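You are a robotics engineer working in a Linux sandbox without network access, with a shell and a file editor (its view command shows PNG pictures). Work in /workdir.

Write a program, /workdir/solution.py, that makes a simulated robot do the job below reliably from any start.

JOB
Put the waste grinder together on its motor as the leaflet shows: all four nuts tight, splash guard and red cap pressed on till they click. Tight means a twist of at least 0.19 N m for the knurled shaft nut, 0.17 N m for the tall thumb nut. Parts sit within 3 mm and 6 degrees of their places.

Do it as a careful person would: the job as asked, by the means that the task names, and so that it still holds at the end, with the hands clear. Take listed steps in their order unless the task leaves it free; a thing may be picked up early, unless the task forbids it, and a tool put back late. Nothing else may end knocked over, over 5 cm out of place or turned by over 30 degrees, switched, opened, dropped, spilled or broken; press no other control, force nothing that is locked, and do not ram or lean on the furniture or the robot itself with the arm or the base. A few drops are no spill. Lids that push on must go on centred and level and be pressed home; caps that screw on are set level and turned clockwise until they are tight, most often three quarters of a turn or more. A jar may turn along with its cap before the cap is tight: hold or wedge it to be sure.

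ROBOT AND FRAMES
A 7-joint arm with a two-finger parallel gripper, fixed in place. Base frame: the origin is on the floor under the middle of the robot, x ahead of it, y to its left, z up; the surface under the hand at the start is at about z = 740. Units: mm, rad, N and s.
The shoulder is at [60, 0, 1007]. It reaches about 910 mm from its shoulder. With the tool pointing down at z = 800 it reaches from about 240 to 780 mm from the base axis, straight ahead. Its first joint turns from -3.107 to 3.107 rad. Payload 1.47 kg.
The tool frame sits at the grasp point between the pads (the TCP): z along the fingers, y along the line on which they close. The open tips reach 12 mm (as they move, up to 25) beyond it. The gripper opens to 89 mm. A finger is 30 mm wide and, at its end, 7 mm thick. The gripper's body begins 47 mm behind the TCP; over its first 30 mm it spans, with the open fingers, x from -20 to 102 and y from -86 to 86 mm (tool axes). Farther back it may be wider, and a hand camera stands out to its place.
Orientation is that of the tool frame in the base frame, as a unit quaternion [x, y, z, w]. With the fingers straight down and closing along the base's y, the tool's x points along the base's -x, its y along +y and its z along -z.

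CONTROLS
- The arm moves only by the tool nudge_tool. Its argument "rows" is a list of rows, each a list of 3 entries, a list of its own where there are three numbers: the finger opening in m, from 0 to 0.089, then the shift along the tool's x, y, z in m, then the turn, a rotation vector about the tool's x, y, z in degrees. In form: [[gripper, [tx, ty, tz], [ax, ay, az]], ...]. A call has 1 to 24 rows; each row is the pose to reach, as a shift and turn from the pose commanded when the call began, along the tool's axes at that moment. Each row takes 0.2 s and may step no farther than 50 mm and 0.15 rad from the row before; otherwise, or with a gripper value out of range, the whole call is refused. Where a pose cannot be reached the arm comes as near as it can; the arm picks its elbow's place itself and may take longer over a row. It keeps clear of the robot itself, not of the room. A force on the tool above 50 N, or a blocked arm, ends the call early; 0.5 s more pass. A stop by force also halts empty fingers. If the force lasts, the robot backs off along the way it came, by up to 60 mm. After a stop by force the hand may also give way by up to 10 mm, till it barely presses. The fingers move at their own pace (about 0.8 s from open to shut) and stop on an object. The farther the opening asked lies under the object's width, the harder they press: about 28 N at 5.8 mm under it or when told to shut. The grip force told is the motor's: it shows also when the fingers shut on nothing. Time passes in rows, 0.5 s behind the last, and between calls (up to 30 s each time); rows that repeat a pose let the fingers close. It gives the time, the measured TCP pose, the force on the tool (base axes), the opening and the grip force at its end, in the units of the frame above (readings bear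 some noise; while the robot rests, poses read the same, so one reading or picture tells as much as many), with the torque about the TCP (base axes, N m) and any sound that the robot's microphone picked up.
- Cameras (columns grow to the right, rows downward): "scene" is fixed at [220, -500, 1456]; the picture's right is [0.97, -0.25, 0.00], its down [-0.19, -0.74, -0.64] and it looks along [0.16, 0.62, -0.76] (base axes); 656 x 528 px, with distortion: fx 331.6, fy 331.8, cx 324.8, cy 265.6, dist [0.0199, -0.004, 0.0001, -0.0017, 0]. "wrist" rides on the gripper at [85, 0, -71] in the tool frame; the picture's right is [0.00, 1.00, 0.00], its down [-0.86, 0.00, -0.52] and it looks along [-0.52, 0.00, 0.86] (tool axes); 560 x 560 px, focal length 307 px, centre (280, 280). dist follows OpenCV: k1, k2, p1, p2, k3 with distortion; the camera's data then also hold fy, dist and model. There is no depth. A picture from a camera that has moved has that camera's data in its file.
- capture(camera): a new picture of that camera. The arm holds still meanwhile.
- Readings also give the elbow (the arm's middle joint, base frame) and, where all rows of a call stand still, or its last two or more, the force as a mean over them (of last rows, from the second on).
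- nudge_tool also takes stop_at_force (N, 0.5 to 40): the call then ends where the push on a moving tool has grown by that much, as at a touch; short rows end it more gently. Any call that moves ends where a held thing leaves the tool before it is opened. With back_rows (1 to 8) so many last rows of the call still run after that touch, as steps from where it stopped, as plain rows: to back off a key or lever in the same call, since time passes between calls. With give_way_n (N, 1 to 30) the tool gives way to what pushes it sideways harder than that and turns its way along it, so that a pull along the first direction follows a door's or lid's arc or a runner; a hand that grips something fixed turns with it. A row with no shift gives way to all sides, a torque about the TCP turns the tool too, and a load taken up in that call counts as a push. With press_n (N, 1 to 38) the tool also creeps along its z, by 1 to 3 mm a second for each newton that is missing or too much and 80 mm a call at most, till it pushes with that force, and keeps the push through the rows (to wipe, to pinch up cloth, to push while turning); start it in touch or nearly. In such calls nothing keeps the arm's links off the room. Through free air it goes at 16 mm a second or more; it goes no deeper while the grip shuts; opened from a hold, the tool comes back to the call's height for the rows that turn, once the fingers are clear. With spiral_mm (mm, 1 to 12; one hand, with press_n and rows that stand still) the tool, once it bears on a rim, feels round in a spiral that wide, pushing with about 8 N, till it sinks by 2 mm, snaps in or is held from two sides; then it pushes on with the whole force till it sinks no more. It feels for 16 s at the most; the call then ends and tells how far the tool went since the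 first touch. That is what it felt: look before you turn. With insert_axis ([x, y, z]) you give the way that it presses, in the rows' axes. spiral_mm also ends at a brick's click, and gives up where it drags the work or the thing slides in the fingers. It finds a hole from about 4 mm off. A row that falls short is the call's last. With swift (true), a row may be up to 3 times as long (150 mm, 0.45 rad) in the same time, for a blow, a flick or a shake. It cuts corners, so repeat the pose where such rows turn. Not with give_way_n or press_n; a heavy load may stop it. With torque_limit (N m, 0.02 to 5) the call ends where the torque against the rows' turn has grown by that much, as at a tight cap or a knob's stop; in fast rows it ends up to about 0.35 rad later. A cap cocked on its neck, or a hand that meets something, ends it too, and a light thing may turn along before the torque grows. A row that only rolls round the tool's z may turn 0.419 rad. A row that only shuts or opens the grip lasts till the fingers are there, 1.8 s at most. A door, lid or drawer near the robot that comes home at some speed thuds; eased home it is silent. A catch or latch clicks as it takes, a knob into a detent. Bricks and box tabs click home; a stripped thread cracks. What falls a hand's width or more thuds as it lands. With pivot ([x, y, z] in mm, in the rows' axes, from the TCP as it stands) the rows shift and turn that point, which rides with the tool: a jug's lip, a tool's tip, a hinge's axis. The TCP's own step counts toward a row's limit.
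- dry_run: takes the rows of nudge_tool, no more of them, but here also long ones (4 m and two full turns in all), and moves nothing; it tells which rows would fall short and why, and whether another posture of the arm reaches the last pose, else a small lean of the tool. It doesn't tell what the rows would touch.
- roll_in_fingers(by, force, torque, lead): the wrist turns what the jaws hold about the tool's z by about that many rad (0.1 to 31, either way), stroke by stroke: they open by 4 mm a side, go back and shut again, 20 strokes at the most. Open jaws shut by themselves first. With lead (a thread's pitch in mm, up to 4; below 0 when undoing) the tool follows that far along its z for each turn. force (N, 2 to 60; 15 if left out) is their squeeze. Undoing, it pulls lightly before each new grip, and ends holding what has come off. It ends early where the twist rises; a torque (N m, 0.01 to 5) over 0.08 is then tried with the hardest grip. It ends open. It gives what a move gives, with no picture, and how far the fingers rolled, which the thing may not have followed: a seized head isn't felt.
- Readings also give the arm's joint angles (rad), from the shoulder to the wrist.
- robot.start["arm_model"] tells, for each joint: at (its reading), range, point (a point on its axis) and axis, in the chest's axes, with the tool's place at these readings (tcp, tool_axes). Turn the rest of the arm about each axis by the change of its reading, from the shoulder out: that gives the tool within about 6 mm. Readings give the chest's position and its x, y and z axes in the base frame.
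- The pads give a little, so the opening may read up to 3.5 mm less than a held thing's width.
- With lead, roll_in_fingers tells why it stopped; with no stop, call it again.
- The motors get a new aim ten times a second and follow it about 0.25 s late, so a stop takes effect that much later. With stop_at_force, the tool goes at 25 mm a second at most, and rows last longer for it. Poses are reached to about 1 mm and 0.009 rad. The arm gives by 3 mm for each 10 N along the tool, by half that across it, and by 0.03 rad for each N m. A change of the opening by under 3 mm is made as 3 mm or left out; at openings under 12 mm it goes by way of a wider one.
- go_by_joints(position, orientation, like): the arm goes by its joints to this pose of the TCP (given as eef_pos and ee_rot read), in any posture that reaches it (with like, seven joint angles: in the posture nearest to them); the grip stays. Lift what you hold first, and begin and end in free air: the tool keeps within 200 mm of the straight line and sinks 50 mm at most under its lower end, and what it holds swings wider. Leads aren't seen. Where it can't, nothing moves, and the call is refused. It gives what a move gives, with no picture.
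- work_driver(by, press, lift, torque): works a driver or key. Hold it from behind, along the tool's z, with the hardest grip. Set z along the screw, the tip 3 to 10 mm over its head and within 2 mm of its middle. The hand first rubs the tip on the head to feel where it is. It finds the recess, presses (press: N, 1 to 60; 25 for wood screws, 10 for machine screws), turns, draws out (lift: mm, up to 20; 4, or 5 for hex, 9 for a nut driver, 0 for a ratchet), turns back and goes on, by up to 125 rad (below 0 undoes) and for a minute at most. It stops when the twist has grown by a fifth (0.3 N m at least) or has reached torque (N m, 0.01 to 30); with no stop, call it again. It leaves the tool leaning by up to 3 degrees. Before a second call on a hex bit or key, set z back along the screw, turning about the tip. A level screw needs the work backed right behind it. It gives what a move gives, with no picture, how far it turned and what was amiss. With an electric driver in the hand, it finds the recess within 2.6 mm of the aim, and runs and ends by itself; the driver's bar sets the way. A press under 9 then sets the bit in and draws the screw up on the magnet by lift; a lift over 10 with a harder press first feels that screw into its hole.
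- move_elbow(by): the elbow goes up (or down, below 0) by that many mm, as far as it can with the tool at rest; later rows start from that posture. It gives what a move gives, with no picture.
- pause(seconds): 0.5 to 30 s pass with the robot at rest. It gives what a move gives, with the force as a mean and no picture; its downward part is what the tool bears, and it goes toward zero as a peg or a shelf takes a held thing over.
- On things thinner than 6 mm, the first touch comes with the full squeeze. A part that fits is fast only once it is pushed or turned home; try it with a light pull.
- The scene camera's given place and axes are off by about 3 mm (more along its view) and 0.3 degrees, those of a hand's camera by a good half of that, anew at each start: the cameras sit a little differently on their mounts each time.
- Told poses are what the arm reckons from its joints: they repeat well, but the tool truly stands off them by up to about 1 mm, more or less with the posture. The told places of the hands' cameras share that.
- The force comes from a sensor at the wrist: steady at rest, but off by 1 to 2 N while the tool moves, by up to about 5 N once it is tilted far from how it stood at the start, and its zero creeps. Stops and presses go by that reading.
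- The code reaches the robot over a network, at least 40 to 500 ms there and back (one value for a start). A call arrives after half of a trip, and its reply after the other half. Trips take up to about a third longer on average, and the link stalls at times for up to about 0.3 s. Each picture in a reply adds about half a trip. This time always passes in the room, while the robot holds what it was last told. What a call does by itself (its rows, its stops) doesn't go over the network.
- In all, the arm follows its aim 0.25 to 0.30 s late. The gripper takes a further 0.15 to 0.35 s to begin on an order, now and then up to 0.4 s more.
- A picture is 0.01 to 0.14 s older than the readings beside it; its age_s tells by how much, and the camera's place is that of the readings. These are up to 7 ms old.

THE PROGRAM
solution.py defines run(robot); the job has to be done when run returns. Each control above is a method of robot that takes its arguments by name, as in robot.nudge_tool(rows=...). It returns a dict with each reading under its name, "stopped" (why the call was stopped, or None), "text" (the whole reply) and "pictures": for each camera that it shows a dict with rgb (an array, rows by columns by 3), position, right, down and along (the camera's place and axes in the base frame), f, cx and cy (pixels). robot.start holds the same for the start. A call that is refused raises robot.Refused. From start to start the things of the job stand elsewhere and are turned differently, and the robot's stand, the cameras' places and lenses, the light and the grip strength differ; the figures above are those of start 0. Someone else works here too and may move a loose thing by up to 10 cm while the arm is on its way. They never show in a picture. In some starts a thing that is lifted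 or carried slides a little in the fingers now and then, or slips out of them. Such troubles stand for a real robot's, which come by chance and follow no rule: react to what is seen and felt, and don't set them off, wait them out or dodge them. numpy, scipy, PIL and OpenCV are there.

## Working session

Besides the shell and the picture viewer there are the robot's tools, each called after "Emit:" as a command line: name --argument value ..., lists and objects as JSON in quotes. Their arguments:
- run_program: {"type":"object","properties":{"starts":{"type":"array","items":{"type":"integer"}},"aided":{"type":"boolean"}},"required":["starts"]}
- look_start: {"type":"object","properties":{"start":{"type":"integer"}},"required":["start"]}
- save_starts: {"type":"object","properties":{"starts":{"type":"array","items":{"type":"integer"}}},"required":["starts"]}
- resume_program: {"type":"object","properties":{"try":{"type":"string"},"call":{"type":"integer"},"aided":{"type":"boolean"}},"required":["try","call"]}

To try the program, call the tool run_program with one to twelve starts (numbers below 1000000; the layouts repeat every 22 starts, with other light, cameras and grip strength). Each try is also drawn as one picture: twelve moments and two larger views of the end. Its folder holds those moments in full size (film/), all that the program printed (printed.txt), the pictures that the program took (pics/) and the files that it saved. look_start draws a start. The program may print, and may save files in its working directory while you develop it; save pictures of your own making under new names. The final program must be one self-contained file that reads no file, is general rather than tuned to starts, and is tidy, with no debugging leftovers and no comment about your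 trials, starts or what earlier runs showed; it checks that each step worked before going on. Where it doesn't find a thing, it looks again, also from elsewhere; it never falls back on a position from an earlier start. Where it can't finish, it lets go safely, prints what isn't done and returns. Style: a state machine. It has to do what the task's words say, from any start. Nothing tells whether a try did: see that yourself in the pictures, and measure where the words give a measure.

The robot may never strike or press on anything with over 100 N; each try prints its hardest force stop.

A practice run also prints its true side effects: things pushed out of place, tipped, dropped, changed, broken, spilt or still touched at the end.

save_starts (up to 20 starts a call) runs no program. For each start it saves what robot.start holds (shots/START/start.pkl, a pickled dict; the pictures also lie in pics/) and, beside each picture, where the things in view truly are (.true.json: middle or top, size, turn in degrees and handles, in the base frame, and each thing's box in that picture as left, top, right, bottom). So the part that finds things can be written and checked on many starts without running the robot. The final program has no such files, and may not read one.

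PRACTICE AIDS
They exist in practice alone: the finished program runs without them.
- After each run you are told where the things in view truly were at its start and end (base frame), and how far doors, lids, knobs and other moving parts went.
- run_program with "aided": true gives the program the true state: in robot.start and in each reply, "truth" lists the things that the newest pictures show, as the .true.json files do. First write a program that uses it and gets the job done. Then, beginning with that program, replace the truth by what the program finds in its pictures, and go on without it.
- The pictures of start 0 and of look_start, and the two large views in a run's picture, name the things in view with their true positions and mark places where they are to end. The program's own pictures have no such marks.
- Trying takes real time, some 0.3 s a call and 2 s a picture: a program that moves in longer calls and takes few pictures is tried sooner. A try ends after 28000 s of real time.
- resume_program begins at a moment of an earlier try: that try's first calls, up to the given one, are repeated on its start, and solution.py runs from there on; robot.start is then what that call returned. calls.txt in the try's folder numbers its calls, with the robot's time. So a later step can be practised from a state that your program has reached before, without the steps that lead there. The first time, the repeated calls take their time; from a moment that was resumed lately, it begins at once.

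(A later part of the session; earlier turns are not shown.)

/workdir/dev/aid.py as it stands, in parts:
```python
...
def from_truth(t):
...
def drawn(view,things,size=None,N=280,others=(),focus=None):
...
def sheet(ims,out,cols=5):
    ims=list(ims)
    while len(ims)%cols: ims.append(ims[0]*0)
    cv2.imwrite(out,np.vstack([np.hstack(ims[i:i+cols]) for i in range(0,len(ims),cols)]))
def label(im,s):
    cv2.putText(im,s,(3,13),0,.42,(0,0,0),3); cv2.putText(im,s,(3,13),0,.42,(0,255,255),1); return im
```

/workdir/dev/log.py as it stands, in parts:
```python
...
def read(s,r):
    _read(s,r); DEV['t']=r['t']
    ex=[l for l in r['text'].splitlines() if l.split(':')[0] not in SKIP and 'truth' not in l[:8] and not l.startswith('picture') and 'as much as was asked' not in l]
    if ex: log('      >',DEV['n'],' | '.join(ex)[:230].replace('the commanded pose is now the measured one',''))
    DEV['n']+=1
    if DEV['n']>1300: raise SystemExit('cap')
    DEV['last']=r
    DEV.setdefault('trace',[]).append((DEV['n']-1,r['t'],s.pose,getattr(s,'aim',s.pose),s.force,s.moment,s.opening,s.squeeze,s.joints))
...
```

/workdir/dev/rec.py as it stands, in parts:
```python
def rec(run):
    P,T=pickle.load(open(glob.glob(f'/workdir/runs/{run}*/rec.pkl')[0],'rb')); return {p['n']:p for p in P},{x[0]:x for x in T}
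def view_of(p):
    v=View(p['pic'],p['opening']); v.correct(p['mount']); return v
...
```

```bash
cd /workdir && cat src/50_plan* src/60_hand* src/70_look*
```

```text
# ---------------------------------------------------------------- planning grips

@dataclass
class Hold:
    """How a kind is gripped: the pads meet it at `level`, `aside` from its axis, and reach `bite` lower.

    The fingers come down `gap` wider than its `width`, rolled by `roll` round its axis, plumb or on a `slant`,
    and go to the opening `shut`.
    """
    width: float
    level: float
    bite: float
    gap: float = 16.0
    aside: float = 0.0
    shut: float = 0.0
    roll: float = 0.0
    slant: bool = False


HOLDS = {
    "seal": Hold(29, 5.5, 3.5, shut=25.5), "spacer": Hold(22, 6, 4), "plate": Hold(26, 11.5, 5, 12),
    "lug": Hold(16, 6.5, 4.5, 14), "shaft nut": Hold(25.6, 10, 6), "ring": Hold(5, 33, 7, 17, 54.5),
    "hopper": Hold(79, 75, 6.5, 10), "thumb nut": Hold(25, 48, 5), "guard": Hold(29, 9, 6, 14, 30.5),
    "cap": Hold(22, 12, 6.5),
}
LYING_HOLDS = [Hold(25, 46.8, 9.5)] + [Hold(25, 46.8, 5, 11, roll=roll) for roll in (0, 0.26, -0.26)]
LUG_BY_ENDS = Hold(24.6, 6.5, 4.5, 14, 4.3)
GUARD_PRESS = Hold(70, 14.7, 0.01, 0)
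LEANS = np.radians([0, 8, -8, 16, -16, 23, -23, 30, -30, 38])
ALL_LEANS = np.radians(np.arange(-46, 61, 2))
RISES = np.array([0, 8, 17, 27, 40, 55, 75, 100, 125, 150, 175, 200, 230])
RELEASE_GAP = 10.0
COSTLY = 32.0


def ways_to_hold(thing, thorough):
    """Each hold for the thing, with the headings and side steps at which it applies."""
    hold, along, across = HOLDS[thing.kind], thing.heading + circle(2), thing.heading + TURN / 4
    if thing.lying:
        return [(hold, along, [0]) for hold in LYING_HOLDS]
    if thing.kind == "lug":
        return [(hold, along, [0]), (LUG_BY_ENDS, [across], [-LUG_BY_ENDS.aside]),
                (LUG_BY_ENDS, [across + math.pi], [LUG_BY_ENDS.aside])]
    if thorough:
        return [(replace(hold, gap=10, slant=slant), circle(180), {hold.aside, -hold.aside}) for slant in (False, True)]
    return [(hold, thing.heading + circle(24), {hold.aside, -hold.aside})]


def grips(thing, hold, headings, asides, leans):
    """Tool poses that take the thing, upright or leaning on a corner of the pads."""
    heading, lean, aside = (each.ravel() for each in np.meshgrid(headings, leans, list(asides)))
    slope, side = np.tan(np.abs(lean)) + 1e-9, np.where(lean < 0, -1, 1)
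    behind = (np.minimum(30 * np.cos(lean), hold.bite / slope) - hold.bite * slope) / 2
    corner = shift(*(thing.pose @ shift(z=hold.level))[:3, 3]) @ rz(heading) @ shift(-side * behind, aside, -hold.bite)
    tools = corner @ facing(0, lean) @ shift(15 * side, 0, -tip_reach(hold.width))
    return thing.pose @ rz(hold.roll) @ inv(thing.pose) @ tools


def distrust(tools, mishaps):
    """The cost of being like the tool poses at which something went wrong."""
    cost = np.zeros(tools.shape[:-2])
    for mishap in mishaps:
        step = inv(mishap) @ tools
        near = np.linalg.norm(step[..., :3, 3], axis=-1) < 30
        cost += 6 * near * step[..., 1, 1] ** 20 * (1 + step[..., 2, 2] ** 60)
    return cost


def effort(tools, opening, obstacles, straight, sweep=0.0, slant=False):
    """The cost of coming down to each tool pose: infinite where the arm can't, more where it leans or is cramped.

    The last `straight` mm must be plumb, and there must be room to turn by `sweep` either way.
    """
    shape, tools = tools.shape[:-2], tools.reshape(-1, 4, 4)
    _, first, back = np.unique(np.round(tools[:, :3] * [20, 20, 20, 1]).reshape(-1, 12) + 0.0, True, True, axis=0)
    tools, balls = tools[first], hand_balls(opening)
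    joints, wrist, good = posture(tools)
    good &= posture(shift(z=straight) @ tools)[2] & (tools[:, 2, 2] < -0.1)
    lean, roll = np.arccos(np.clip(-tools[:, 2, 2], -1, 1)), np.abs(joints[:, 6])
    stretch = np.exp((np.minimum(np.linalg.norm(wrist, axis=-1), 700) - STRETCH) / 12)
    strain = 4 * lean + stretch + 0.3 * joints[:, 4] ** 2 + 0.1 * roll ** 2 + 6 * (roll > 2.98)
    rough, cost = np.full((2, len(tools)), np.inf)
    rough[good] = strain[good] + cramp(clearances(tools[good], joints[good], balls, obstacles))
    best = np.argsort(rough)[:min(500, np.isfinite(rough).sum())]
    ways = raised(tools[best, None], RISES, slant)
    for angle in (sweep, -sweep) if sweep else ():
        ways = np.concatenate([ways, turned(tools[best], (tools[best] @ shift(z=20))[:, :3, 3], angle)[:, None]], 1)
    way_joints, _, reached = posture(ways)
    smooth = reached.all(1) & np.all(np.abs(way_joints - joints[best, None]) < 1.5, (1, 2))
    cost[best] = np.where(smooth, strain[best] + cramp(clearances(ways, way_joints, balls, obstacles).min(1)), np.inf)
    return cost[back.ravel()].reshape(shape)


def cramp(rooms):
    """The cost of leaving so little room to the obstacles; the first of them is the table."""
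    return np.where(rooms.min(-1) > 1, (8 * np.exp(-np.maximum(rooms[..., 1:], 0) / 4)).sum(-1), np.inf)


# ---------------------------------------------------------------- the leaflet

@dataclass
class Step:
    """A kind's seats in the frame of what it goes `on`; it comes down plumb from `drop` mm above them.

    It first bears `proud` mm over its seat, and is left to rest, screwed to a `twist` (N m) or pressed till it clicks.
    """
    kind: str
    on: str
    seats: np.ndarray
    drop: float
    proud: float = 0.0
    twist: float = 0.0
    clicks: bool = False


ANY_TURN = rz(circle(24))
LEAFLET = [
    Step("seal", "motor", shift(z=FLOOR) @ ANY_TURN, 55),
    Step("spacer", "motor", shift(z=112) @ ANY_TURN, 45),
    Step("plate", "motor", shift(z=122) @ rz(TURN / 4 + circle(2)), 35),
    *[Step("lug", "plate", rz([side]) @ shift(PIN_CIRCLE, 0, 3), 22) for side in circle(2)],
    Step("shaft nut", "motor", shift(z=138) @ ANY_TURN, 22, 7.5, twist=0.19),
    Step("ring", "motor", shift(z=FLOOR) @ ANY_TURN, 55),
    Step("hopper", "motor", shift(z=[RIM]), 48),
    *[Step("thumb nut", "motor", shift(x, y, 120) @ ANY_TURN, 27, 7.5, twist=0.17) for x, y in STUDS],
    Step("guard", "hopper", shift(z=72.6) @ ANY_TURN, 20, 1.0, clicks=True),
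    Step("cap", "hopper", shift(-INLET_CIRCLE, 0, 58.7) @ ANY_TURN, 22, 1.3, clicks=True),
]
STAND_UP = Step("thumb nut", "holder", (PEGS[:, None] @ ANY_TURN).reshape(-1, 4, 4), 24)


@dataclass
class Move:
    """A part's way from where it is to a goal."""
    thing: Thing
    step: Step
    hold: Hold
    tool: np.ndarray
    goal: np.ndarray
    cost: float


def cheapest(moves):
    return min(filter(None, moves), key=lambda move: move.cost, default=None)


def plan_move(thing, step, goals, obstacles, mishaps, extras=0.0):
    """The cheapest grip and goal, of goals that cost `extras` more; None if no grip serves both ends."""
    moves, aside = [], step.on == "table"
    for hold, headings, asides in ways_to_hold(thing, aside):
        tools = grips(thing, hold, headings, asides, ALL_LEANS if aside else LEANS)
        taking = effort(tools, hold.width + hold.gap, obstacles + [thing], 15, slant=hold.slant)
        taking += distrust(tools, mishaps) + 3 * (hold is LUG_BY_ENDS or hold.slant)
        best = [k for k in np.argsort(taking)[:24 if aside else None] if np.isfinite(taking[k])]
        if best:
            ends = goals[None] @ inv(thing.pose) @ tools[best, None]
            putting = effort(ends, min(hold.width + RELEASE_GAP, 89), obstacles, step.drop, 0.4 * bool(step.twist))
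            costs = taking[best, None] + putting + distrust(ends, mishaps) + extras
            grip, goal = np.unravel_index(costs.argmin(), costs.shape)
            moves.append(Move(thing, step, hold, tools[best[grip]], goals[goal], costs[grip, goal]))
    return cheapest(move for move in moves if move.cost < COSTLY)


def free_places(thing, bench, obstacles, heading):
    """Roomy places on the table within easy reach, in all turns, and how far each is turned from `heading`."""
    size = thing.bounds[1]
    spots = bench @ shift(*(each.ravel() for each in np.meshgrid(np.arange(size - 225, 130, 15), np.arange(-320, 260, 15))))
    points = spots[:, :3, 3]
    room = np.min([other.distance(points + [0, 0, 6]) for other in obstacles], 0) - size
    merit = (np.minimum(room, 40) + 0.3 * np.minimum(np.linalg.norm(points - bench[:3, 3], axis=1), 190)
             - 0.08 * np.abs(np.linalg.norm((points - SHOULDER)[:, :2], axis=1) - 480))
    chosen = [k for k in np.argsort(-merit) if room[k] > 8][:24:6]
    turns = circle(24)
    goals = shift(*points[chosen].T)[:, None] @ rz(heading + turns) @ LOOKS[thing.kind].rest
    askew = np.abs(wrap(turns)) * (thing.lying or thing.kind not in ROUND)
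    return goals.reshape(-1, 4, 4), (4 * askew - 0.1 * merit[chosen, None]).ravel()


# ---------------------------------------------------------------- moving about

def drawn_back(tool):
    """The pose, nearer to the shoulder and higher."""
    out = (tool[:3, 3] - SHOULDER) * [1, 1, 0]
    step = unit(out) * (400 - np.linalg.norm(out)) + [0, 0, max(1070 - tool[2, 3], 0)]
    return shift(*step) @ tool


class Mover:
    """Moves the hand, and what it holds, clear of the things that are known."""

    def __init__(self, robot):
        self.arm = Arm(robot)
        self.loose, self.built, self.room = [], [], []
        self.held, self.slant = None, False

    @property
    def obstacles(self):
        return self.loose + self.built + self.room

    def carried(self):
        """The held part, in the base frame."""
        return replace(self.held, pose=self.arm.pose @ self.held.pose)

    def balls(self):
        load = self.held.skin if self.held else np.zeros((0, 3))
        return np.vstack([hand_balls(self.arm.opening), np.c_[load, np.zeros(len(load))]])

    def headroom(self, tool):
        """How far the tool must rise to pass over everything."""
        balls = self.balls()
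        sky = max([TABLE + SHAFT_TOP] + [thing.skin[:, 2].max() for thing in self.built]) + 30
        return max(sky - (apply(tool, balls[:, :3])[:, 2] - balls[:, 3]).min(), 0)

    def climb(self, tool, start, end, **options):
        """Goes up or down over a tool pose, from one height over it to another."""
        heights = np.linspace(start, end, 2 + int(abs(end - start) / 25))
        return self.arm.trace(raised(tool, heights[1:], self.slant), **options)

    def lift(self):
        for _ in range(3):
            height = self.headroom(self.arm.aim)
            if height < 3 or not self.climb(self.arm.aim, 0, height):
                return
            if self.held:
                break
        raise Trouble(f"stopped while lifting: {self.arm.stopped}")

    def room_on(self, route):
        """How much room a way by the joints leaves, up to what is enough."""
        marks = [self.arm.joints, *posture(np.array(route))[0]]
        joints = np.vstack([np.linspace(a, b, 25) for a, b in zip(marks, marks[1:])])
        rooms = clearances(chain(joints)[2], joints, self.balls(), self.obstacles).min(1)
        return min(rooms.min(), 12, rooms[0] - 1, rooms[-1] - 1)

    def travel(self, pose):
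        """Lifts the hand and takes it to a pose in free air."""
        self.lift()
        self.slant = False
        first, last = drawn_back(self.arm.aim), drawn_back(pose)
        for mark in max([pose], [first, pose], [last, pose], [first, last, pose], key=self.room_on):
            joints = np.array([posture(self.arm.aim)[0], posture(mark)[0]])
            legs = 1 + int(abs(joints[1, 0] - joints[0, 0]) / 0.9)
            for leg in [*chain(np.linspace(*joints, legs + 1)[1:-1])[2], mark]:
                if self.arm.swing(leg):
                    raise Trouble(f"stopped on the way: {self.arm.stopped}")

    def arrive(self, tool, height, slant=False):
        """Takes the hand over a tool pose, no lower than `height`; returns how high over it the hand is."""
        height = max(height, self.headroom(tool))
        self.travel(raised(tool, height, slant))
        self.slant = slant
        return height


# ---------------------------------------------------------------- looking round

LOOKOUTS = np.array([(-220, -140), (-80, -360), (-80, -300), (0, -220), (0, -60),
                     (-160, 20), (-160, 220), (-80, 220), (0, 220)])
FOUND, GONE = 0.43, 0.24


def outward(point):
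    return math.atan2(point[1] - SHOULDER[1], point[0] - SHOULDER[0])


def moved_by(before, after):
    """The farthest that any point of a thing has moved."""
    return np.linalg.norm(after.skin - before.skin, axis=1).max()


class Looker(Mover):
    """Finds the bench and keeps track of the things on it."""

    def __init__(self, robot):
        super().__init__(robot)
        self.bench, self.rounds = None, 0
        self.built = [Thing("motor", shift(z=TABLE))]

    @property
    def motor(self):
        return self.built[0]

    def place_motor(self, pose):
        """Takes note of where the motor is, with all that is on it."""
        change = pose @ inv(self.motor.pose)
        for thing in self.built:
            thing.pose = change @ thing.pose

    def others(self, thing):
        return [other for other in self.obstacles if other is not thing]

    def lacking(self, kind):
        return STOCK[kind] - sum(thing.kind == kind for thing in self.loose + self.built)

    def draw_in(self):
        """Brings the hand near the shoulder, where no wall is, and the elbow up; returns that place."""
        home = shift(*SHOULDER) @ rz(outward(self.arm.pose[:3, 3])) @ shift(270, 0, 150)
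        self.arm.move(shift(*(home - self.arm.pose)[:3, 3]) @ self.arm.pose)
        self.arm.swing(home @ facing(0))
        return home

    def spot_motor(self, home, lean):
        """Looks for the motor from near the shoulder; tells whether it shows."""
        def in_reach(thing):
            return 250 < apart(thing.pose, shift(*SHOULDER)) < 850

        found = []
        for heading in (0, 0.75, -0.75):
            self.arm.swing(home @ shift(60, 0, 60) @ facing(heading, lean))
            found += candidates([self.arm.picture()], "motor", (home @ shift(250))[:3, 3], 520, 4, allowed=in_reach)
        found = [each for each in found if each.seen > 300 and each.score > FOUND]
        if found:
            self.place_motor(max(found, key=lambda each: each.score).pose)
        return bool(found)

    def measure_motor(self):
        """Measures the motor from three sides, and with it how the camera sits; tells whether that worked."""
        rough = self.motor.pose
        over = drawn_in(shift(*rough[:2, 3], TABLE + 205) @ facing(outward(rough[:3, 3])))
        views = []
        for roll in (-2.1, 0, 2.1):
            self.travel(over @ rz(roll))
            views.append(self.arm.picture())
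        motor, mount = gauge_motor(views, rough)
        if motor.score > FOUND:
            self.place_motor(motor.pose)
            self.arm.mount = mount
        return motor.score > FOUND

    def look_down(self, x, y):
        """A picture from high over a place in the bench frame."""
        place = self.bench @ shift(x, y)
        out = max(apart(place, shift(*SHOULDER)), 380)
        eye = shift(*SHOULDER[:2], TABLE + 390) @ rz(outward(place[:3, 3])) @ shift(out)
        tool = eye @ facing(0, 0.54)
        self.travel(drawn_in(shift(*(eye - tool @ CAMERA)[:3, 3]) @ tool))
        return self.arm.picture()

    def look_round(self):
        """Pictures of the whole bench, each time from other places."""
        aside = min(self.rounds, 1) * 45 * np.array([math.cos(2.4 * self.rounds), math.sin(2.4 * self.rounds)])
        self.rounds += 1
        return [self.look_down(x, min(y, LOOKOUTS[:, 1].max())) for x, y in LOOKOUTS + aside]

    def vacant(self, thing):
        """Whether the thing would lie on the bench, and not in a known one."""
        middle = thing.bounds[0][None]
        x, y, _ = apply(inv(self.bench), middle)[0]
        return -262 < x < 320 and -385 < y < 330 and all(
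            other.distance(middle)[0] > 4.5 * (other.kind == "thumb nut") for other in self.loose + self.built)

    def discover(self, views, middle, reach):
        """Adds what is lacking and shows in the views."""
        for kind in filter(self.lacking, STOCK):
            found = candidates(views, kind, middle, reach, self.lacking(kind) + 3, self.obstacles, self.vacant)
            if kind == "thumb nut":
                pegs = [peg for thing in self.loose if thing.kind == "holder" for peg in thing.pose @ PEGS]
                stood = [refit(Thing(kind, peg), views, self.obstacles, 3) for peg in pegs]
                found = sorted(found + [each for each in stood if painted(each, views)], key=lambda each: -each.score)
            for thing in found:
                if self.lacking(kind) and thing.score > FOUND and self.vacant(thing):
                    self.loose.append(thing)

    def gone(self, thing, views):
        """Whether the views show the thing's place well, and the thing isn't there."""
        views = [view for view in views if view.sample(view.free, view.project(thing.skin)).mean() > 0.8]
        if not views:
            return False
        seen = refit(thing, views, self.others(thing))
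        shown = seen.seen > 0.6 * sum(len(view.edges_of(seen)[0]) for view in views)
        return shown and (seen.score < GONE or np.linalg.norm(seen.bounds[0] - thing.bounds[0]) > 9)

    def refresh(self, views, middle, reach):
        """Forgets what is gone and finds what is lacking round a place; tells whether all has stayed as it was."""
        before = self.loose
        self.loose = [thing for thing in before
                      if np.abs(thing.bounds[0] - middle).max() > reach or not self.gone(thing, views)]
        self.discover(views, middle, reach)
        return self.loose == before

    def follow_base(self, base, view):
        """Measures anew what the held part goes on; returns how that has moved."""
        others = self.others(base) + [self.carried()]
        seen = max((fit(base, [view], (3, 3, 0.03, 1e-4, 1e-4, 0.04), window, others) for window in (4, 12)),
                   key=lambda each: each.score)
        change = seen.pose @ inv(base.pose)
        if seen.seen < 60:
            return np.eye(4)
        if base.kind in ("motor", "hopper"):
            if seen.score < FOUND or moved_by(base, seen) < 1.5:
                return np.eye(4)
            self.place_motor(change @ self.motor.pose)
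        elif seen.score < GONE:
            raise Trouble(f"the {base.kind} is not where it was")
        else:
            base.pose = seen.pose
        return change

    def inspect(self, part):
        """The part as it shows on its seat; from higher up and turned if it doesn't show well."""
        def look():
            return fit(part, [self.arm.picture()], (2, 2, 0.03, 1e-4, 1e-4, 0.15), 6, self.obstacles)

        seen = look()
        if seen.score < GONE + 0.08:
            roll = -math.copysign(1.6, self.arm.joints[6])
            self.arrive(self.arm.aim @ rz(roll), 20)
            seen = max(seen, look(), key=lambda each: each.score)
        return seen
```

```bash
cd /workdir && cat src/80_job*; cat dev/log.py dev/aid.py build.sh
```

```text
# ---------------------------------------------------------------- handling a part

NEAR = 35.0
IN_HAND = (2.0, 0.3, 2.0, 0.015, 0.08, 0.01)
PITCH = 1.25


class Fitter(Looker):
    """Takes parts, and seats, screws and presses them."""

    def __init__(self, robot):
        super().__init__(robot)
        self.move = None

    def holding(self):
        return self.arm.squeeze > 2 and -4 < self.arm.opening - self.move.hold.width < 3

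    def check_hold(self):
        if not self.holding():
            raise Trouble(f"the {self.move.thing.kind} is not in the fingers")

    def follow_slide(self, view):
        """Takes note of how the part has slid in the fingers since it was gripped."""
        part = self.carried()
        seen = fit(part, [view], IN_HAND, 6, axes=self.arm.pose)
        if moved_by(part, seen) > 99:
            self.held.pose = inv(self.arm.pose) @ seen.pose

    def tool_for(self, pose):
        return pose @ inv(self.held.pose)

    def height_over(self, pose):
        return self.carried().pose[2, 3] - pose[2, 3]

    def feel_in(self):
        """Presses the part down and feels round with it, till it sinks."""
        down = -self.arm.aim[2, :3]
        self.arm.follow([self.arm.aim] * 2, press_n=12, spiral_mm=3, insert_axis=down.tolist())

    def lower(self, touch, searches):
        """Lowers the part till it bears at a pose, feeling round where it is held up; tells whether it got there."""
        for _ in range(7):
            before = self.height_over(touch)
            met = self.arm.rise(-before - 5, stop_at_force=5)
            self.check_hold()
            if self.height_over(touch) < 2.2:
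                return bool(met)
            if before - self.height_over(touch) < 1:
                if not searches:
                    break
                searches -= 1
                self.feel_in()
                self.arm.rise(1)
        return False

    def press(self):
        """Pushes down harder and harder; tells whether the part has clicked."""
        start, clicks, rest = self.arm.aim, self.arm.clicks, self.arm.force[2]
        for depth in np.arange(1.5, 20, 1.5):
            if self.arm.follow([shift(z=-depth) @ start]) or self.arm.clicks > clicks or self.arm.force[2] - rest > 36:
                break
        self.arm.move(shift(z=-1) @ start)
        return self.arm.clicks > clicks

    def let_go(self):
        """Opens the fingers and rises off the part."""
        self.arm.set_jaw(self.move.hold.width + RELEASE_GAP)
        self.held = None
        self.climb(self.arm.aim, 0, NEAR)


class Wrench:
    """Turns a held nut about its axis, stroke by stroke, and follows it down its thread."""

    def __init__(self, arm, nut, width, step, obstacles):
        self.arm, self.step, self.width, self.gap = arm, step, width, width + RELEASE_GAP
        self.tool, self.centre, self.stride = shift(z=-0.5) @ arm.aim, nut.pose[:3, 3], 0.135
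        if tilt_of(self.tool) > math.pi - 0.02:
            self.tool, self.stride = shift(*self.tool[:3, 3]) @ facing(heading_of(self.tool)), 0.39
        self.angle = self.total = 0.0
        self.first, self.last = (self.swing_room(way, obstacles) for way in (-1, 1))
        self.rest_force, self.rest_moment = arm.force, arm.moment

    def swing_room(self, way, obstacles):
        """How far the hand can turn one way round the nut."""
        angles = way * np.linspace(0, 1.35, 11)
        tools = shift(z=[[0], [-self.step.proud]]) @ turned(self.tool, self.centre, angles)
        joints, _, good = posture(tools)
        good &= (np.abs(joints[..., 6]) < 2.95) & (np.abs(joints - joints[:, :1]).max(-1) < 2)
        good &= clearances(tools, joints, hand_balls(self.gap), obstacles).min(-1) > 0.5
        return angles[max(np.argmin(np.r_[good.all(0), False]) - 1, 2)]

    def pose(self, angle, total):
        return shift(z=-min(PITCH * total / TURN, self.step.proud + 1)) @ turned(self.tool, self.centre, angle)

    def angles_to(self, end):
        return np.linspace(self.angle, end, 1 + math.ceil(abs(end - self.angle) / self.stride + 1e-6))[1:]

    def turn(self, end, **options):
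        """Turns the nut till the hand is at an angle; tells whether it was stopped."""
        poses = [self.pose(angle, self.total + angle - self.angle) for angle in self.angles_to(end)]
        stopped = self.arm.follow(poses, **options)
        if stopped:
            end = -heading_of(self.arm.pose @ inv(self.tool))
        self.angle, self.total = end, self.total + end - self.angle
        return bool(stopped)

    def centre_up(self):
        """Shifts the axis of turning toward where the nut pulls the hand."""
        pull = (self.arm.pose - self.arm.aim)[:3, 3] + 0.15 * (self.arm.force - self.rest_force)
        step = np.clip(0.5 * pull, -1.5, 1.5) * [1, 1, 0]
        self.centre, self.tool = self.centre + step, shift(*step) @ self.tool

    def twist(self):
        """The twist about the nut's axis."""
        lever = (self.arm.pose[:3, 3] - self.centre) / 1000
        return (self.arm.moment - self.rest_moment + np.cross(lever, self.arm.force - self.rest_force))[2]

    def regrip(self, end):
        """Takes the nut anew, with the hand at an angle."""
        self.arm.follow([self.pose(self.angle, self.total)], jaw=self.gap)
        self.arm.follow([self.pose(angle, self.total) for angle in self.angles_to(end)])
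        self.angle, self.rest_force, self.rest_moment = end, self.arm.force, self.arm.moment
        self.arm.set_jaw(0)
        if abs(self.arm.opening - self.width) > 4:
            raise Trouble(f"the {self.step.kind} has come off")
        self.centre_up()

    def tighten(self):
        """Turns in small steps till the nut is well tight or the fingers slip on it; returns the twist."""
        self.regrip(self.first)
        twists = [0.0]
        while self.angle < self.last and twists[-1] < self.step.twist + 0.1 and min(twists[-8:]) < self.step.twist:
            self.turn(self.angle + 0.05)
            twists.append(self.twist())
        return twists[-1]

    def run_home(self):
        """Screws the nut down and tells whether it has become tight; if not, it screws the nut off again."""
        self.arm.move(self.tool)
        thread, snags = self.step.proud / PITCH * TURN, 0
        while self.total < thread + 3 * TURN and snags < 4:
            if not self.turn(self.last, torque_limit=0.13):
                self.centre_up()
            elif self.total > 0.7 * thread and self.tighten() > self.step.twist:
                return True
            else:
                snags += 1
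            self.regrip(self.first)
        for _ in range(math.ceil((min(self.total, thread + TURN) + 1) / (self.last - self.first))):
            self.regrip(self.last)
            self.turn(self.first)
        return False


# ---------------------------------------------------------------- the job

PATIENCE = 12


class Job(Fitter):
    """The state machine: each state returns the next one."""

    def __init__(self, robot):
        super().__init__(robot)
        self.todo, self.tries, self.mishaps = list(LEAFLET), 0, []
        self.located = self.surveyed = False

    def run(self):
        state = self.find_motor
        while state:
            try:
                state = state()
            except (Trouble, self.arm.robot.Refused) as trouble:
                print(f"Trouble: {trouble}")
                self.tries += 1
                state = self.recover if self.tries <= PATIENCE else self.give_up

    def base(self, step):
        """The thing that the step's part goes on."""
        return next((thing for thing in self.built + self.loose if thing.kind == step.on), None)

    def find_motor(self):
        self.lift()
        home = self.draw_in()
        for lean in (0.8, 0.55, 1.0):
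            if self.spot_motor(home, lean) and self.measure_motor():
                if self.bench is None:
                    self.bench, self.room = self.motor.pose, [Thing("room", self.motor.pose)]
                self.located = True
                return self.survey
        raise Trouble("the motor is not to be seen")

    def survey(self):
        views = []
        for _ in range(2):
            views += self.look_round()
            if self.gone(self.motor, views):
                self.located = False
                raise Trouble("the motor is not where it was")
            if len(self.room) == 1:
                leaflet = find_leaflet(views, self.bench)
                self.room += [leaflet, Thing("easel", leaflet.pose)]
            self.refresh(views, (self.bench @ shift(30, -30))[:3, 3], 440)
            if not any(map(self.lacking, STOCK)):
                break
        self.surveyed = True
        return self.plan

    def plan(self):
        if not self.todo:
            return self.finish
        self.tries += 1
        if self.tries > PATIENCE:
            return self.give_up
        if not self.surveyed and any(map(self.lacking, STOCK)):
            return self.survey
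        step = self.todo[0]
        things = [thing for thing in self.loose if thing.kind == step.kind]
        upright = [thing for thing in things if not thing.lying]
        self.move = (cheapest(self.way_aside(thing) for thing in self.loose if thing.leaning)
                     or cheapest(self.way_to(thing, step) for thing in upright)
                     or cheapest(self.way_to(thing, STAND_UP) for thing in things if thing.lying)
                     or cheapest(map(self.way_aside, things))
                     or cheapest(self.way_aside(other) for thing in things for other in self.crowding(thing)))
        if not self.move:
            self.mishaps.clear()
            raise Trouble(f"no way to take the {step.kind}" if things else f"no {step.kind} is to be seen")
        return self.approach

    def way_to(self, thing, step):
        base = self.base(step)
        return base and plan_move(thing, step, base.pose @ step.seats, self.others(thing), self.mishaps)

    def way_aside(self, thing):
        """A move to a roomy place on the table, where the part can be taken as its step needs."""
        step = next(step for step in self.todo if step.kind == thing.kind)
        base = self.base(step) or self.motor
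        heading = outward(thing.pose[:3, 3]) + math.pi if thing.lying else heading_of(base.pose @ step.seats[0])
        goals, extras = free_places(thing, self.bench, self.others(thing), heading)
        return plan_move(thing, Step(thing.kind, "table", goals, 20), goals, self.others(thing), self.mishaps, extras)

    def crowding(self, thing):
        """The part nearest to the thing."""
        parts = [other for other in self.loose if other is not thing and other.kind != "holder"]
        return sorted(parts, key=lambda other: other.distance(thing.skin).min())[:1]

    def approach(self):
        move, arm = self.move, self.arm
        arm.set_jaw(move.hold.width + move.hold.gap)
        height = self.arrive(move.tool, NEAR, move.hold.slant)
        views = [arm.picture()]
        self.surveyed = False
        if not self.refresh(views, move.thing.bounds[0], 160):
            return self.plan
        if self.climb(move.tool, height, NEAR, stop_at_force=8):
            raise Trouble(f"something is in the way over the {move.thing.kind}")
        views.append(arm.picture())
        seen = refit(move.thing, views if move.thing.lying else views[1:], self.others(move.thing), 8)
        if seen.score < GONE or moved_by(move.thing, seen) > 12:
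            self.loose.remove(move.thing)
            return self.plan
        off, move.tool = moved_by(move.thing, seen), seen.pose @ inv(move.thing.pose) @ move.tool
        move.thing.pose = seen.pose
        return self.grip if off < 5 else self.plan

    def grip(self):
        move, arm = self.move, self.arm
        self.climb(move.tool, NEAR, 15, stop_at_force=6) or arm.move(move.tool, stop_at_force=6)
        if arm.pose[2, 3] > move.tool[2, 3] + 2:
            raise Trouble(f"the fingers met something by the {move.thing.kind}")
        arm.set_jaw(move.hold.shut)
        self.check_hold()
        self.loose.remove(move.thing)
        pose = inv(arm.pose) @ move.thing.pose
        pose[1, 3] = (inv(move.tool) @ move.thing.pose)[1, 3]
        self.held = replace(arm.picture().traced(Thing(move.thing.kind, arm.pose @ pose)), pose=pose)
        return self.carry

    def carry(self):
        move, arm = self.move, self.arm
        self.lift()
        self.check_hold()
        tool = self.tool_for(move.goal)
        height = self.arrive(tool, move.step.drop)
        self.check_hold()
        if self.climb(tool, height, move.step.drop, stop_at_force=8):
            raise Trouble(f"the {move.thing.kind} met something on its way down")
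        return self.align

    def align(self):
        move, arm = self.move, self.arm
        view = arm.picture()
        self.check_hold()
        self.follow_slide(view)
        if self.base(move.step):
            move.goal = self.follow_base(self.base(move.step), view) @ move.goal
        arm.move(shift(z=move.step.drop) @ self.tool_for(move.goal))
        return self.seat

    def seat(self):
        step = self.move.step
        if not self.lower(shift(z=step.proud) @ self.move.goal, 2 * (step.on != "table")):
            raise Trouble(f"the {step.kind} does not go onto its seat")
        return self.screw if step.twist else self.push if step.clicks else self.release

    def screw(self):
        move = self.move
        if not Wrench(self.arm, self.carried(), move.hold.width, move.step, self.obstacles).run_home():
            raise Trouble(f"the {move.thing.kind} does not get tight")
        return self.release

    def push(self):
        move, arm = self.move, self.arm
        if move.hold.aside:
            self.let_go()
            lid = Thing(move.thing.kind, move.goal)
            tools = grips(lid, GUARD_PRESS, circle(24), [0], LEANS)
            tool = tools[effort(tools, GUARD_PRESS.width, self.obstacles, 15).argmin()]
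            arm.set_jaw(GUARD_PRESS.width)
            self.climb(tool, self.arrive(tool, 15), 10)
            arm.move(shift(z=-3) @ tool, stop_at_force=5)
        if not self.press():
            raise Trouble(f"the {move.thing.kind} does not click")
        return self.release

    def release(self):
        if self.held:
            self.let_go()
        else:
            self.arm.rise(NEAR)
        return self.check

    def check(self):
        move = self.move
        part = Thing(move.thing.kind, move.goal)
        seen = self.inspect(part)
        if seen.score < GONE:
            raise Trouble(f"the {part.kind} is not where it was put")
        askew = part.kind not in ROUND and abs(wrap(seen.heading - part.heading)) > 0.07
        if move.step is not self.todo[0] or askew and self.tries < 3:
            self.loose.append(seen)
        else:
            self.built.append(part)
            self.todo.pop(0)
            self.tries, self.mishaps = 0, []
        self.move = None
        return self.plan

    def recover(self):
        if self.held and self.holding():
            self.mishaps.append(self.tool_for(self.move.goal))
            self.put_back()
        elif self.move:
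            self.mishaps.append(self.move.tool)
        self.held = self.move = None
        if self.arm.squeeze > 2:
            self.arm.set_jaw(self.arm.opening + RELEASE_GAP)
        return self.survey if self.located else self.find_motor

    def put_back(self):
        """Sets the held part down where it was taken."""
        thing = self.move.thing
        tool = self.tool_for(thing.pose)
        self.climb(tool, self.arrive(tool, 20, self.move.hold.slant), 20, stop_at_force=8)
        self.arm.move(shift(z=3) @ tool, stop_at_force=5)
        self.lower(thing.pose, 2 * (thing.skin[:, 2].min() > TABLE + 5))
        self.let_go()
        self.loose.append(thing)

    def give_up(self):
        for way in (self.recover, self.set_down, self.lift):
            try:
                way()
            except (Trouble, self.arm.robot.Refused) as trouble:
                print(f"Trouble: {trouble}")
        print("Not done: " + ", ".join(step.kind for step in self.todo))

    def set_down(self):
        """Lets a part that is still held down onto whatever is under it."""
        if self.held:
            self.arm.rise(TABLE - self.carried().skin[:, 2].min() - 3, stop_at_force=4)
            self.let_go()

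    def finish(self):
        self.lift()
        print("The grinder is together.")


def run(robot):
    Job(robot).run()

# ---- dev logging (never in the final file)
import pickle,time,traceback
np.set_printoptions(precision=2,suppress=True,linewidth=200)
LOG=open('log.txt','w'); DEV=dict(n=0,truth=[],ims=[],job=None,view=None,t=0,pics=[])
def log(*a): print(*a,file=LOG,flush=True)
def U(P): return (untwist(P)*[1,1,1,57.3,57.3,57.3]).round(1)
SKIP=('stops so far','t','eef_pos','ee_rot','contact_force','moment','opening','grasp_force','joint angles','elbow','chest position','chest axes','mean force','joints allow a turn about the tool\'s z of')
_read=Arm.read
def read(s,r):
    _read(s,r); DEV['t']=r['t']
    ex=[l for l in r['text'].splitlines() if l.split(':')[0] not in SKIP and 'truth' not in l[:8] and not l.startswith('picture') and 'as much as was asked' not in l]
    if ex: log('      >',DEV['n'],' | '.join(ex)[:230].replace('the commanded pose is now the measured one',''))
    DEV['n']+=1
    if DEV['n']>1300: raise SystemExit('cap')
    DEV['last']=r
    DEV.setdefault('trace',[]).append((DEV['n']-1,r['t'],s.pose,getattr(s,'aim',s.pose),s.force,s.moment,s.opening,s.squeeze,s.joints))
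Arm.read=read
_pic=Arm.picture
def pic(s):
    r=s.robot.capture(camera='wrist'); v=View(r['pictures']['wrist'],s.opening); v.correct(s.mount); DEV['view']=v; j=DEV['job']; DEV['n']+=1; DEV['last']=r; DEV['truth']=r.get('truth') or []
    DEV['pics'].append(dict(n=DEV['n']-1,state=DEV.get('state'),pic={k:x for k,x in DEV['last']['pictures']['wrist'].items() },opening=s.opening,tool=s.pose,mount=s.mount.copy(),truth=DEV['last'].get('truth'),
        things=[(t.kind,t.pose.copy(),w) for w,L in(('loose',j.loose),('built',j.built),('room',j.room)) for t in L],held=j.held and (j.held.kind,j.held.pose.copy()),target=j.move and (j.move.thing.kind,j.move.thing.pose.copy(),j.move.goal.copy(),j.move.step.on)))
    return v
Arm.picture=pic
def terr(t):
    """believed minus true, by the box middle"""
    c=[x for x in DEV['truth'] if NAMES.get(x['name'])==t.kind]
    if not c: return ''
    sk=apply(inv(t.pose),t.skin); mid=apply(t.pose,(sk.max(0)+sk.min(0))[None]/2)[0]
    x=min(c,key=lambda x:np.linalg.norm(mid-x['centre'])); e=mid-x['centre']
    return 'ERR[%.1f %.1f %.1f]'%tuple(e)+(' tilt%d'%x['tilt'] if x.get('tilt') else '')+(' yaw%.1f'%math.degrees(wrap(2*(heading_of(t.pose)-heading_of(from_truth(x).pose)))/2) if t.kind in('lug','plate','hopper','holder','motor') else '')
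_fit=fit
def fit(thing,views,*a,**k):
    f=_fit(thing,views,*a,**k); DEV.setdefault('fits',[]).append((thing,f)); return f
def show(things,txt,**k):
    DEV['ims'].append(label(drawn(DEV['view'],things,others=things,N=200,**k),'%d %s'%(DEV['n']-1,txt)))
def wrapstate(name):
    f=getattr(Job,name)
    def g(s):
        DEV['job']=s; DEV['state']=name; DEV['fits']=[]; n=DEV['n0']=DEV['n']; t0=time.process_time(); a=s.arm; m=s.move; h0=s.held and s.held.pose.copy()
        try: nx=f(s)
        except Exception as e:
            log('%4d %-8s TROUBLE %r open %.1f sq %.1f F'%(n,name,e,a.opening,a.squeeze),a.force); 
            if name in('align','check','grip'): show([x[1] for x in DEV['fits'][-2:]],'TROUBLE')
            raise
        F=DEV['fits']; o=[]
        if name=='find_motor': o=['%.2f'%max(x[1].score for x in F[-9:]),U(s.bench),U(a.mount),terr(s.built[0])]
        if name=='survey': o=[' '.join('%s%d%s'%(t.kind[:3],100*t.score,'L'*t.leaning) for t in s.loose),'lack',[k for k in STOCK if s.lacking(k)]]
        if name=='plan' and nx.__name__=='approach': m=s.move; o=['==',m.thing.kind,'->',m.step.on,'cost %.1f lean %d'%(m.cost,math.degrees(math.asin(m.tool[2,0]))),'j7 %.1f'%posture(m.tool)[0][6],'e'*(m.hold is LUG_BY_ENDS)+'s'*m.hold.slant]
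        if name=='approach':
            G=[x for x in F if x[1].kind==m.thing.kind]; b=max(G[-4:] if m.thing.lying or m.thing.kind=='lug' else G[-1:],key=lambda x:x[1].score,default=None)
            if b: o=['%.2f/%d off %.1f'%(b[1].score,b[1].seen,moved_by(*b)),terr(b[1]),'top',' '.join('%s%d'%(x[1].kind[:3],100*x[1].score) for x in F if x[1].score<.4 and x[1].seen)[:60]]; show([b[1]],'pre %.2f'%b[1].score)
        if name=='grip': o=['open %.1f sq %.1f'%(a.opening,a.squeeze),len(s.held.marks[0]),terr(s.carried())]; show([s.carried()],'grip')
        if name=='align':
            o=['hand %.2f %.1f'%(F[0][1].score,moved_by(*F[0])),U(shift(*-(inv(a.pose)@F[0][0].pose)[:3,3])@inv(a.pose)@F[0][1].pose@inv(F[0][0].pose)@a.pose@shift(*(inv(a.pose)@F[0][0].pose)[:3,3])),terr(Thing(s.held.kind,DEV['pics'][-1]['tool']@s.held.pose))]
            if len(F)>1 and s.base(m.step): 
                p0=[p for k,p,w in DEV['pics'][-1]['things'] if k==m.step.on][0]
                b=max((x[1] for x in F[-2:]),key=lambda x:x.score); o+=['| base %.2f/%d'%(b.score,b.seen),U(inv(p0)@b.pose)[[0,1,5]],terr(b)]
            show([x[1] for x in F[:1]+F[1:][-1:]],'align')
        if name=='seat': o=['n%d'%(DEV['n']-n),'over %.1f'%(s.height_over(m.goal)-m.step.proud),'dxy',U(inv(m.goal)@s.carried().pose)[:2],'F',a.force]
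        if name=='check': f1=max((x[1] for x in F),key=lambda x:x.score); o=['%.2f/%d'%(f1.score,f1.seen),U(inv(m.goal)@f1.pose)[[0,1,5]],terr(Thing(f1.kind,m.goal))]; show([f1],'check',size=110)
        if name not in('release','carry','screw','push') and not(name=='plan' and not o): log('%4d %-8s'%(n,name),*o,'' if nx is None or name not in('approach',) or nx.__name__=='grip' else 'REPLAN','(%.0fs)'%(time.process_time()-t0) if time.process_time()-t0>4 else '')
        return nx
    g.__name__=name; setattr(Job,name,g)
for name in 'find_motor survey plan approach grip carry align seat screw push release check recover give_up finish'.split(): wrapstate(name)
_tight=Wrench.tighten
def tighten(s):
    n=len(DEV['trace']); r=_tight(s); log('     tighten %.2f turns %.2f range %.1f %.1f'%(r,s.total/TURN,s.first,s.last),'Mz',np.array([x[5][2] for x in DEV['trace'][n+1:]])[:22],'F',s.arm.force,'maxF %.0f'%max(np.hypot(*x[4][:2]) for x in DEV['trace'] if x[0]>DEV['n0'])); return r
Wrench.tighten=tighten
_press=Fitter.press
def press(s):
    n=len(DEV['trace']); r=_press(s); log('     press',r,'Fz',np.array([x[4][2] for x in DEV['trace'][n:]]).round(),'z',np.array([x[2][2,3]-DEV['trace'][n-1][2][2,3] for x in DEV['trace'][n:]]).round(1)); return r
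Fitter.press=press
_run=run
def run(robot):
    log('BEGIN',time.strftime('%H:%M:%S'))
    try: _run(robot)
    except Exception: log(traceback.format_exc()); raise
    finally:
        log('END',time.strftime('%H:%M:%S'),'calls',DEV['n'],'t',DEV['t'],'cpu %.0f'%time.process_time())
        if DEV['ims']: sheet(DEV['ims'],'sheet.png',8)
        pickle.dump((DEV['pics'],DEV['trace']),open('rec.pkl','wb'))

NAMES={'grinder motor':'motor','shaft seal':'seal','shaft spacer':'spacer','spinning plate':'plate','swivel lug':'lug','knurled shaft nut':'shaft nut','grind ring':'ring','grinder hopper':'hopper','tall thumb nut':'thumb nut','splash guard':'guard','inlet cap':'cap','nut holder':'holder'}
def from_truth(t):
    k=NAMES.get(t['name'])
    if not k: return None
    yaw=math.radians(t['yaw']); P=shift(t['centre'][0],t['centre'][1],t['foot_top_z'][0] if k!='thumb nut' else t['centre'][2])
    if k=='motor': P=P@rz(yaw+TURN/4)@shift(-14.5)
    elif k=='hopper': P=P@rz(yaw+TURN/4)@shift(-7.5)
    elif k=='lug': P=P@rz(yaw)@shift(-4.5)
    elif k=='thumb nut': P=P@rz(yaw)@ry(math.radians(t['tilt']))@shift(0,0,-26.8)
    else: P=P@rz(yaw)
    return Thing(k,P)
def drawn(view,things,size=None,N=280,others=(),focus=None):
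    uv=[view.project(apply(t.pose,view.edges_of(t,[o for o in others if o is not t])[0])) for t in things]
    allp=np.vstack(uv+[np.zeros((0,2))])
    if size=='all' or not len(allp): c=np.array([280,280]);h=280
    else: c=(allp.max(0)+allp.min(0))/2; h=size or (allp.max(0)-allp.min(0)).max()/2+12
    s=N/2/h; A=np.array([[s,0,N/2-c[0]*s],[0,s,N/2-c[1]*s]])
    im=cv2.warpAffine(view.rgb[...,::-1].copy(),A,(N,N),flags=cv2.INTER_CUBIC); im=(255*(im/255.)**.7).astype(np.uint8)
    for k,U in enumerate(uv):
        for p in U: cv2.circle(im,tuple(map(int,(A@[*p,1])*16)),10,[(0,255,0),(255,0,255),(0,255,255),(255,255,0)][k%4],-1,cv2.LINE_AA,4)
    return im
def sheet(ims,out,cols=5):
    ims=list(ims)
    while len(ims)%cols: ims.append(ims[0]*0)
    cv2.imwrite(out,np.vstack([np.hstack(ims[i:i+cols]) for i in range(0,len(ims),cols)]))
def label(im,s):
    cv2.putText(im,s,(3,13),0,.42,(0,0,0),3); cv2.putText(im,s,(3,13),0,.42,(0,255,255),1); return im
#!/bin/sh
cd /workdir; cat src/*.py "$@" > solution.py
```

```bash
cd /workdir && cat dev/lib.py dev/ed.py tmp/u9.py tmp/lg.sh tmp/lh.sh tmp/hist.py tmp/sh.py tmp/t15.py; ls runs/027_start45 runs/027_start45/pics | head -30; du -sh runs; df -h . | tail -1; free -m
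```

```text
import glob,pickle,sys,time
exec(''.join(open(f).read() for f in sorted(glob.glob('/workdir/src/*.py'))))
exec(open('/workdir/dev/aid.py').read())
np.set_printoptions(precision=2,suppress=True,linewidth=170)
LAY=pickle.load(open('/workdir/tmp/lay.pkl','rb'))
exec(open('/workdir/dev/rec.py').read())
def sub(f,a,b,n=1):
    import glob
    f=glob.glob('/workdir/src/'+f+'*')[0] if f[0].isdigit() else f
    s=open(f).read(); assert s.count(a)>=1,(f,a); open(f,'w').write(s.replace(a,b) if n==0 else s.replace(a,b,n))
exec(open('/workdir/dev/lib.py').read())
ims=[]
for a in sys.argv[1:]:
    r,ns=a.split(':'); P,T=rec(r)
    for n in map(int,ns.split(',')):
        p=P[min(P,key=lambda k:abs(k-n))]; v=view_of(p); th=[]
        if p['held']: th.append(Thing(p['held'][0],p['tool']@p['held'][1]))
        elif p['target']: th.append(Thing(*p['target'][:2]))
        if p['state']=='align': th+=[t for t in things_of(p) if t.kind==p['target'][3]]
        ims.append(label(drawn(v,th,others=th,N=380),'%s %d %s'%(r[-2:],p['n'],p['state'])))
sheet(ims,'tmp/a.png',min(5,len(ims)))
#!/bin/sh
# lg.sh run from to
awk -v a=$2 -v b=$3 '{ if ($1+0>0) n=$1+0; if (n>=a && n<=b) print }' runs/$1*/log.txt | grep -v '[0-9] N$' | grep -v 'recover\|BEGIN\|END' | sed 's/stopped in row/row/;s/ top  *$//;s/Trouble//;s/the commanded pose is now the measured one//;s/  */ /g;s/\[ /[/g;s/-0\.\([] ]\)/0\1/g;s/\([ []\)0\.\([] ]\)/\10\2/g' | cut -c1-180
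#!/bin/sh
# short log: only plans, troubles, replans, surveys and big errors
tmp/lg.sh $1 $2 $3 | grep 'plan\|TROUBLE\|REPLAN\|survey\|give' | sed 's/hop[0-9]* //;s/rin[0-9]* //;s/gua[0-9]* //;s/ open [0-9.]* sq.*//;s/plan == //;s/ top .* REPLAN/ REPLAN/;s/stopped in row//;s/the held thing left the tool;/slip/' | cut -c1-130
exec(open('/workdir/dev/lib.py').read())
P,T=rec(sys.argv[1]); last=None; o=[]
for n,p in P.items():
    c=[(tuple(map(int,t['centre'])),int(t['yaw']),t.get('tilt')) for t in p['truth'] or [] if NAMES.get(t['name'])==sys.argv[2]]
    if c and c!=last: o.append('%d:%s'%(n,' '.join('%s,%d,%s'%x for x in c).replace(', ',','))); last=c
print(' '.join(o)[:700])
import sys,pickle,cv2,numpy as np
# usage: sh.py out scale cols files...
out,sc,cols=sys.argv[1],float(sys.argv[2]),int(sys.argv[3])
ims=[]
for f in sys.argv[4:]:
    crop=None
    if ':' in f: f,c=f.split(':'); crop=list(map(int,c.split(',')))
    if f.endswith('pkl'):
        r=pickle.load(open(f,'rb')); im=list(r['pictures'].values())[0]['rgb'][...,::-1]
    else: im=cv2.imread(f)
    if crop: im=im[crop[1]:crop[3],crop[0]:crop[2]]
    im=cv2.resize(np.ascontiguousarray(im),None,fx=sc,fy=sc,interpolation=cv2.INTER_CUBIC if sc>1 else cv2.INTER_AREA)
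    cv2.putText(im,f.split('/')[-1][:-4],(3,14),0,.5,(0,255,255),1)
    ims.append(im)
h=max(i.shape[0] for i in ims);w=max(i.shape[1] for i in ims)
ims=[cv2.copyMakeBorder(i,0,h-i.shape[0],0,w-i.shape[1],0) for i in ims]
while len(ims)%cols: ims.append(ims[0]*0)
cv2.imwrite(out,np.vstack([np.hstack(ims[i:i+cols]) for i in range(0,len(ims),cols)]))
exec(open('/workdir/dev/lib.py').read())
for s in map(int,sys.argv[1:]):
    W=pickle.load(open(f'tmp/world{s}.pkl','rb')); B=W[0].pose
    T=[x for x in map(from_truth,LAY[s%22]) if x and x.kind not in('thumb nut','motor','holder')]+[w for w in W if w.kind in('thumb nut','holder') and w.score>.4]
    room=[W[1],Thing('easel',W[1].pose),Thing('room',B)]; built=[W[0]]; out=[]; t0=time.time()
    def f(m): return '%s%d/%.0f'%(m.step.on[0].upper()+'e'*(m.hold is LUG_BY_ENDS)+'r'*bool(m.hold.roll),round(math.degrees(math.asin(m.tool[2,0]))),m.cost)
    def base(st): return [b for b in built+T if b.kind==st.on][0].pose
    for st in LEAFLET:
        o=[]
        for k in range(5):
            things=[t for t in T if t.kind==st.kind]
            if not things: o.append('none'); break
            def obs(t): return [x for x in T if x is not t]+built+room
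            def park(t):
                g,e=free_places(t,B,obs(t),outward(t.pose[:3,3])+math.pi if t.lying else heading_of(base(st)@st.seats[0]))
                return plan_move(t,Step(t.kind,'table',g,20),g,obs(t),[],e)
            m=cheapest(plan_move(t,st,base(st)@st.seats,obs(t),[]) for t in things if not t.lying) or cheapest(plan_move(t,STAND_UP,base(STAND_UP)@STAND_UP.seats,obs(t),[]) for t in things if t.lying) or cheapest(map(park,things))
            if not m: o.append('--'); T.remove(things[0]); built.append(Thing(st.kind,base(st)@st.seats[0])); break
            o.append(f(m)); m.thing.pose=m.goal
            if m.step is st: T.remove(m.thing); built.append(m.thing); break
        if len(o)>1 or not m or m.cost>9 or abs(m.tool[2,0])>.2: out.append(st.kind[:3]+':'+','.join(o).replace(',M0/3','').replace(',M0/2',''))
    print(s%22,' '.join(out),'%.0fs'%(time.time()-t0))
runs/027_start45:
calls.txt
film
film.png
log.txt
pics
printed.txt
rec.pkl
sheet.png
solution.py

runs/027_start45/pics:
000_scene.json
000_scene.png
000_wrist.json
000_wrist.png
005_wrist.json
005_wrist.png
007_wrist.json
007_wrist.png
010_wrist.json
010_wrist.png
013_wrist.json
013_wrist.png
015_wrist.json
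015_wrist.png
018_wrist.json
018_wrist.png
021_wrist.json
021_wrist.png
4.5G	runs
/dev/vda        252G  6.1G   76G   8% /
               total        used        free      shared  buff/cache   available
Mem:            3984         343        2935          13         937        3641
Swap:              0           0           0
```

```bash
cd /workdir && cat dev/rec.py; python3 - <<'E'
exec(open('/workdir/dev/lib.py').read())
P,T=rec('027_start45')
print([ (n,p['state']) for n,p in P.items() if 100<n<200])
ims=[]
for n in P:
    p=P[n]
    if p['target'] and p['target'][0]=='plate' and p['state'] in('approach','check'):
        v=view_of(p); 
        tr=[from_truth(t) for t in p['truth'] if t['name']=='spinning plate']
        if tr: ims.append(label(drawn(v,tr,N=480),str(n)))
sheet(ims[:4],'tmp/a.png',4)
E
```

```text
def rec(run):
    P,T=pickle.load(open(glob.glob(f'/workdir/runs/{run}*/rec.pkl')[0],'rb')); return {p['n']:p for p in P},{x[0]:x for x in T}
def view_of(p):
    v=View(p['pic'],p['opening']); v.correct(p['mount']); return v
def things_of(p): return [Thing(k,P) for k,P,w in p['things']]
[(104, 'align'), (109, 'check'), (113, 'approach'), (115, 'approach'), (119, 'grip'), (123, 'align'), (135, 'survey'), (137, 'survey'), (139, 'survey'), (141, 'survey'), (143, 'survey'), (145, 'survey'), (147, 'survey'), (149, 'survey'), (151, 'survey'), (154, 'approach'), (156, 'approach'), (160, 'grip'), (164, 'align'), (169, 'check'), (173, 'approach'), (175, 'approach'), (179, 'grip'), (183, 'align'), (188, 'check'), (192, 'approach'), (194, 'approach'), (198, 'grip')]
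```

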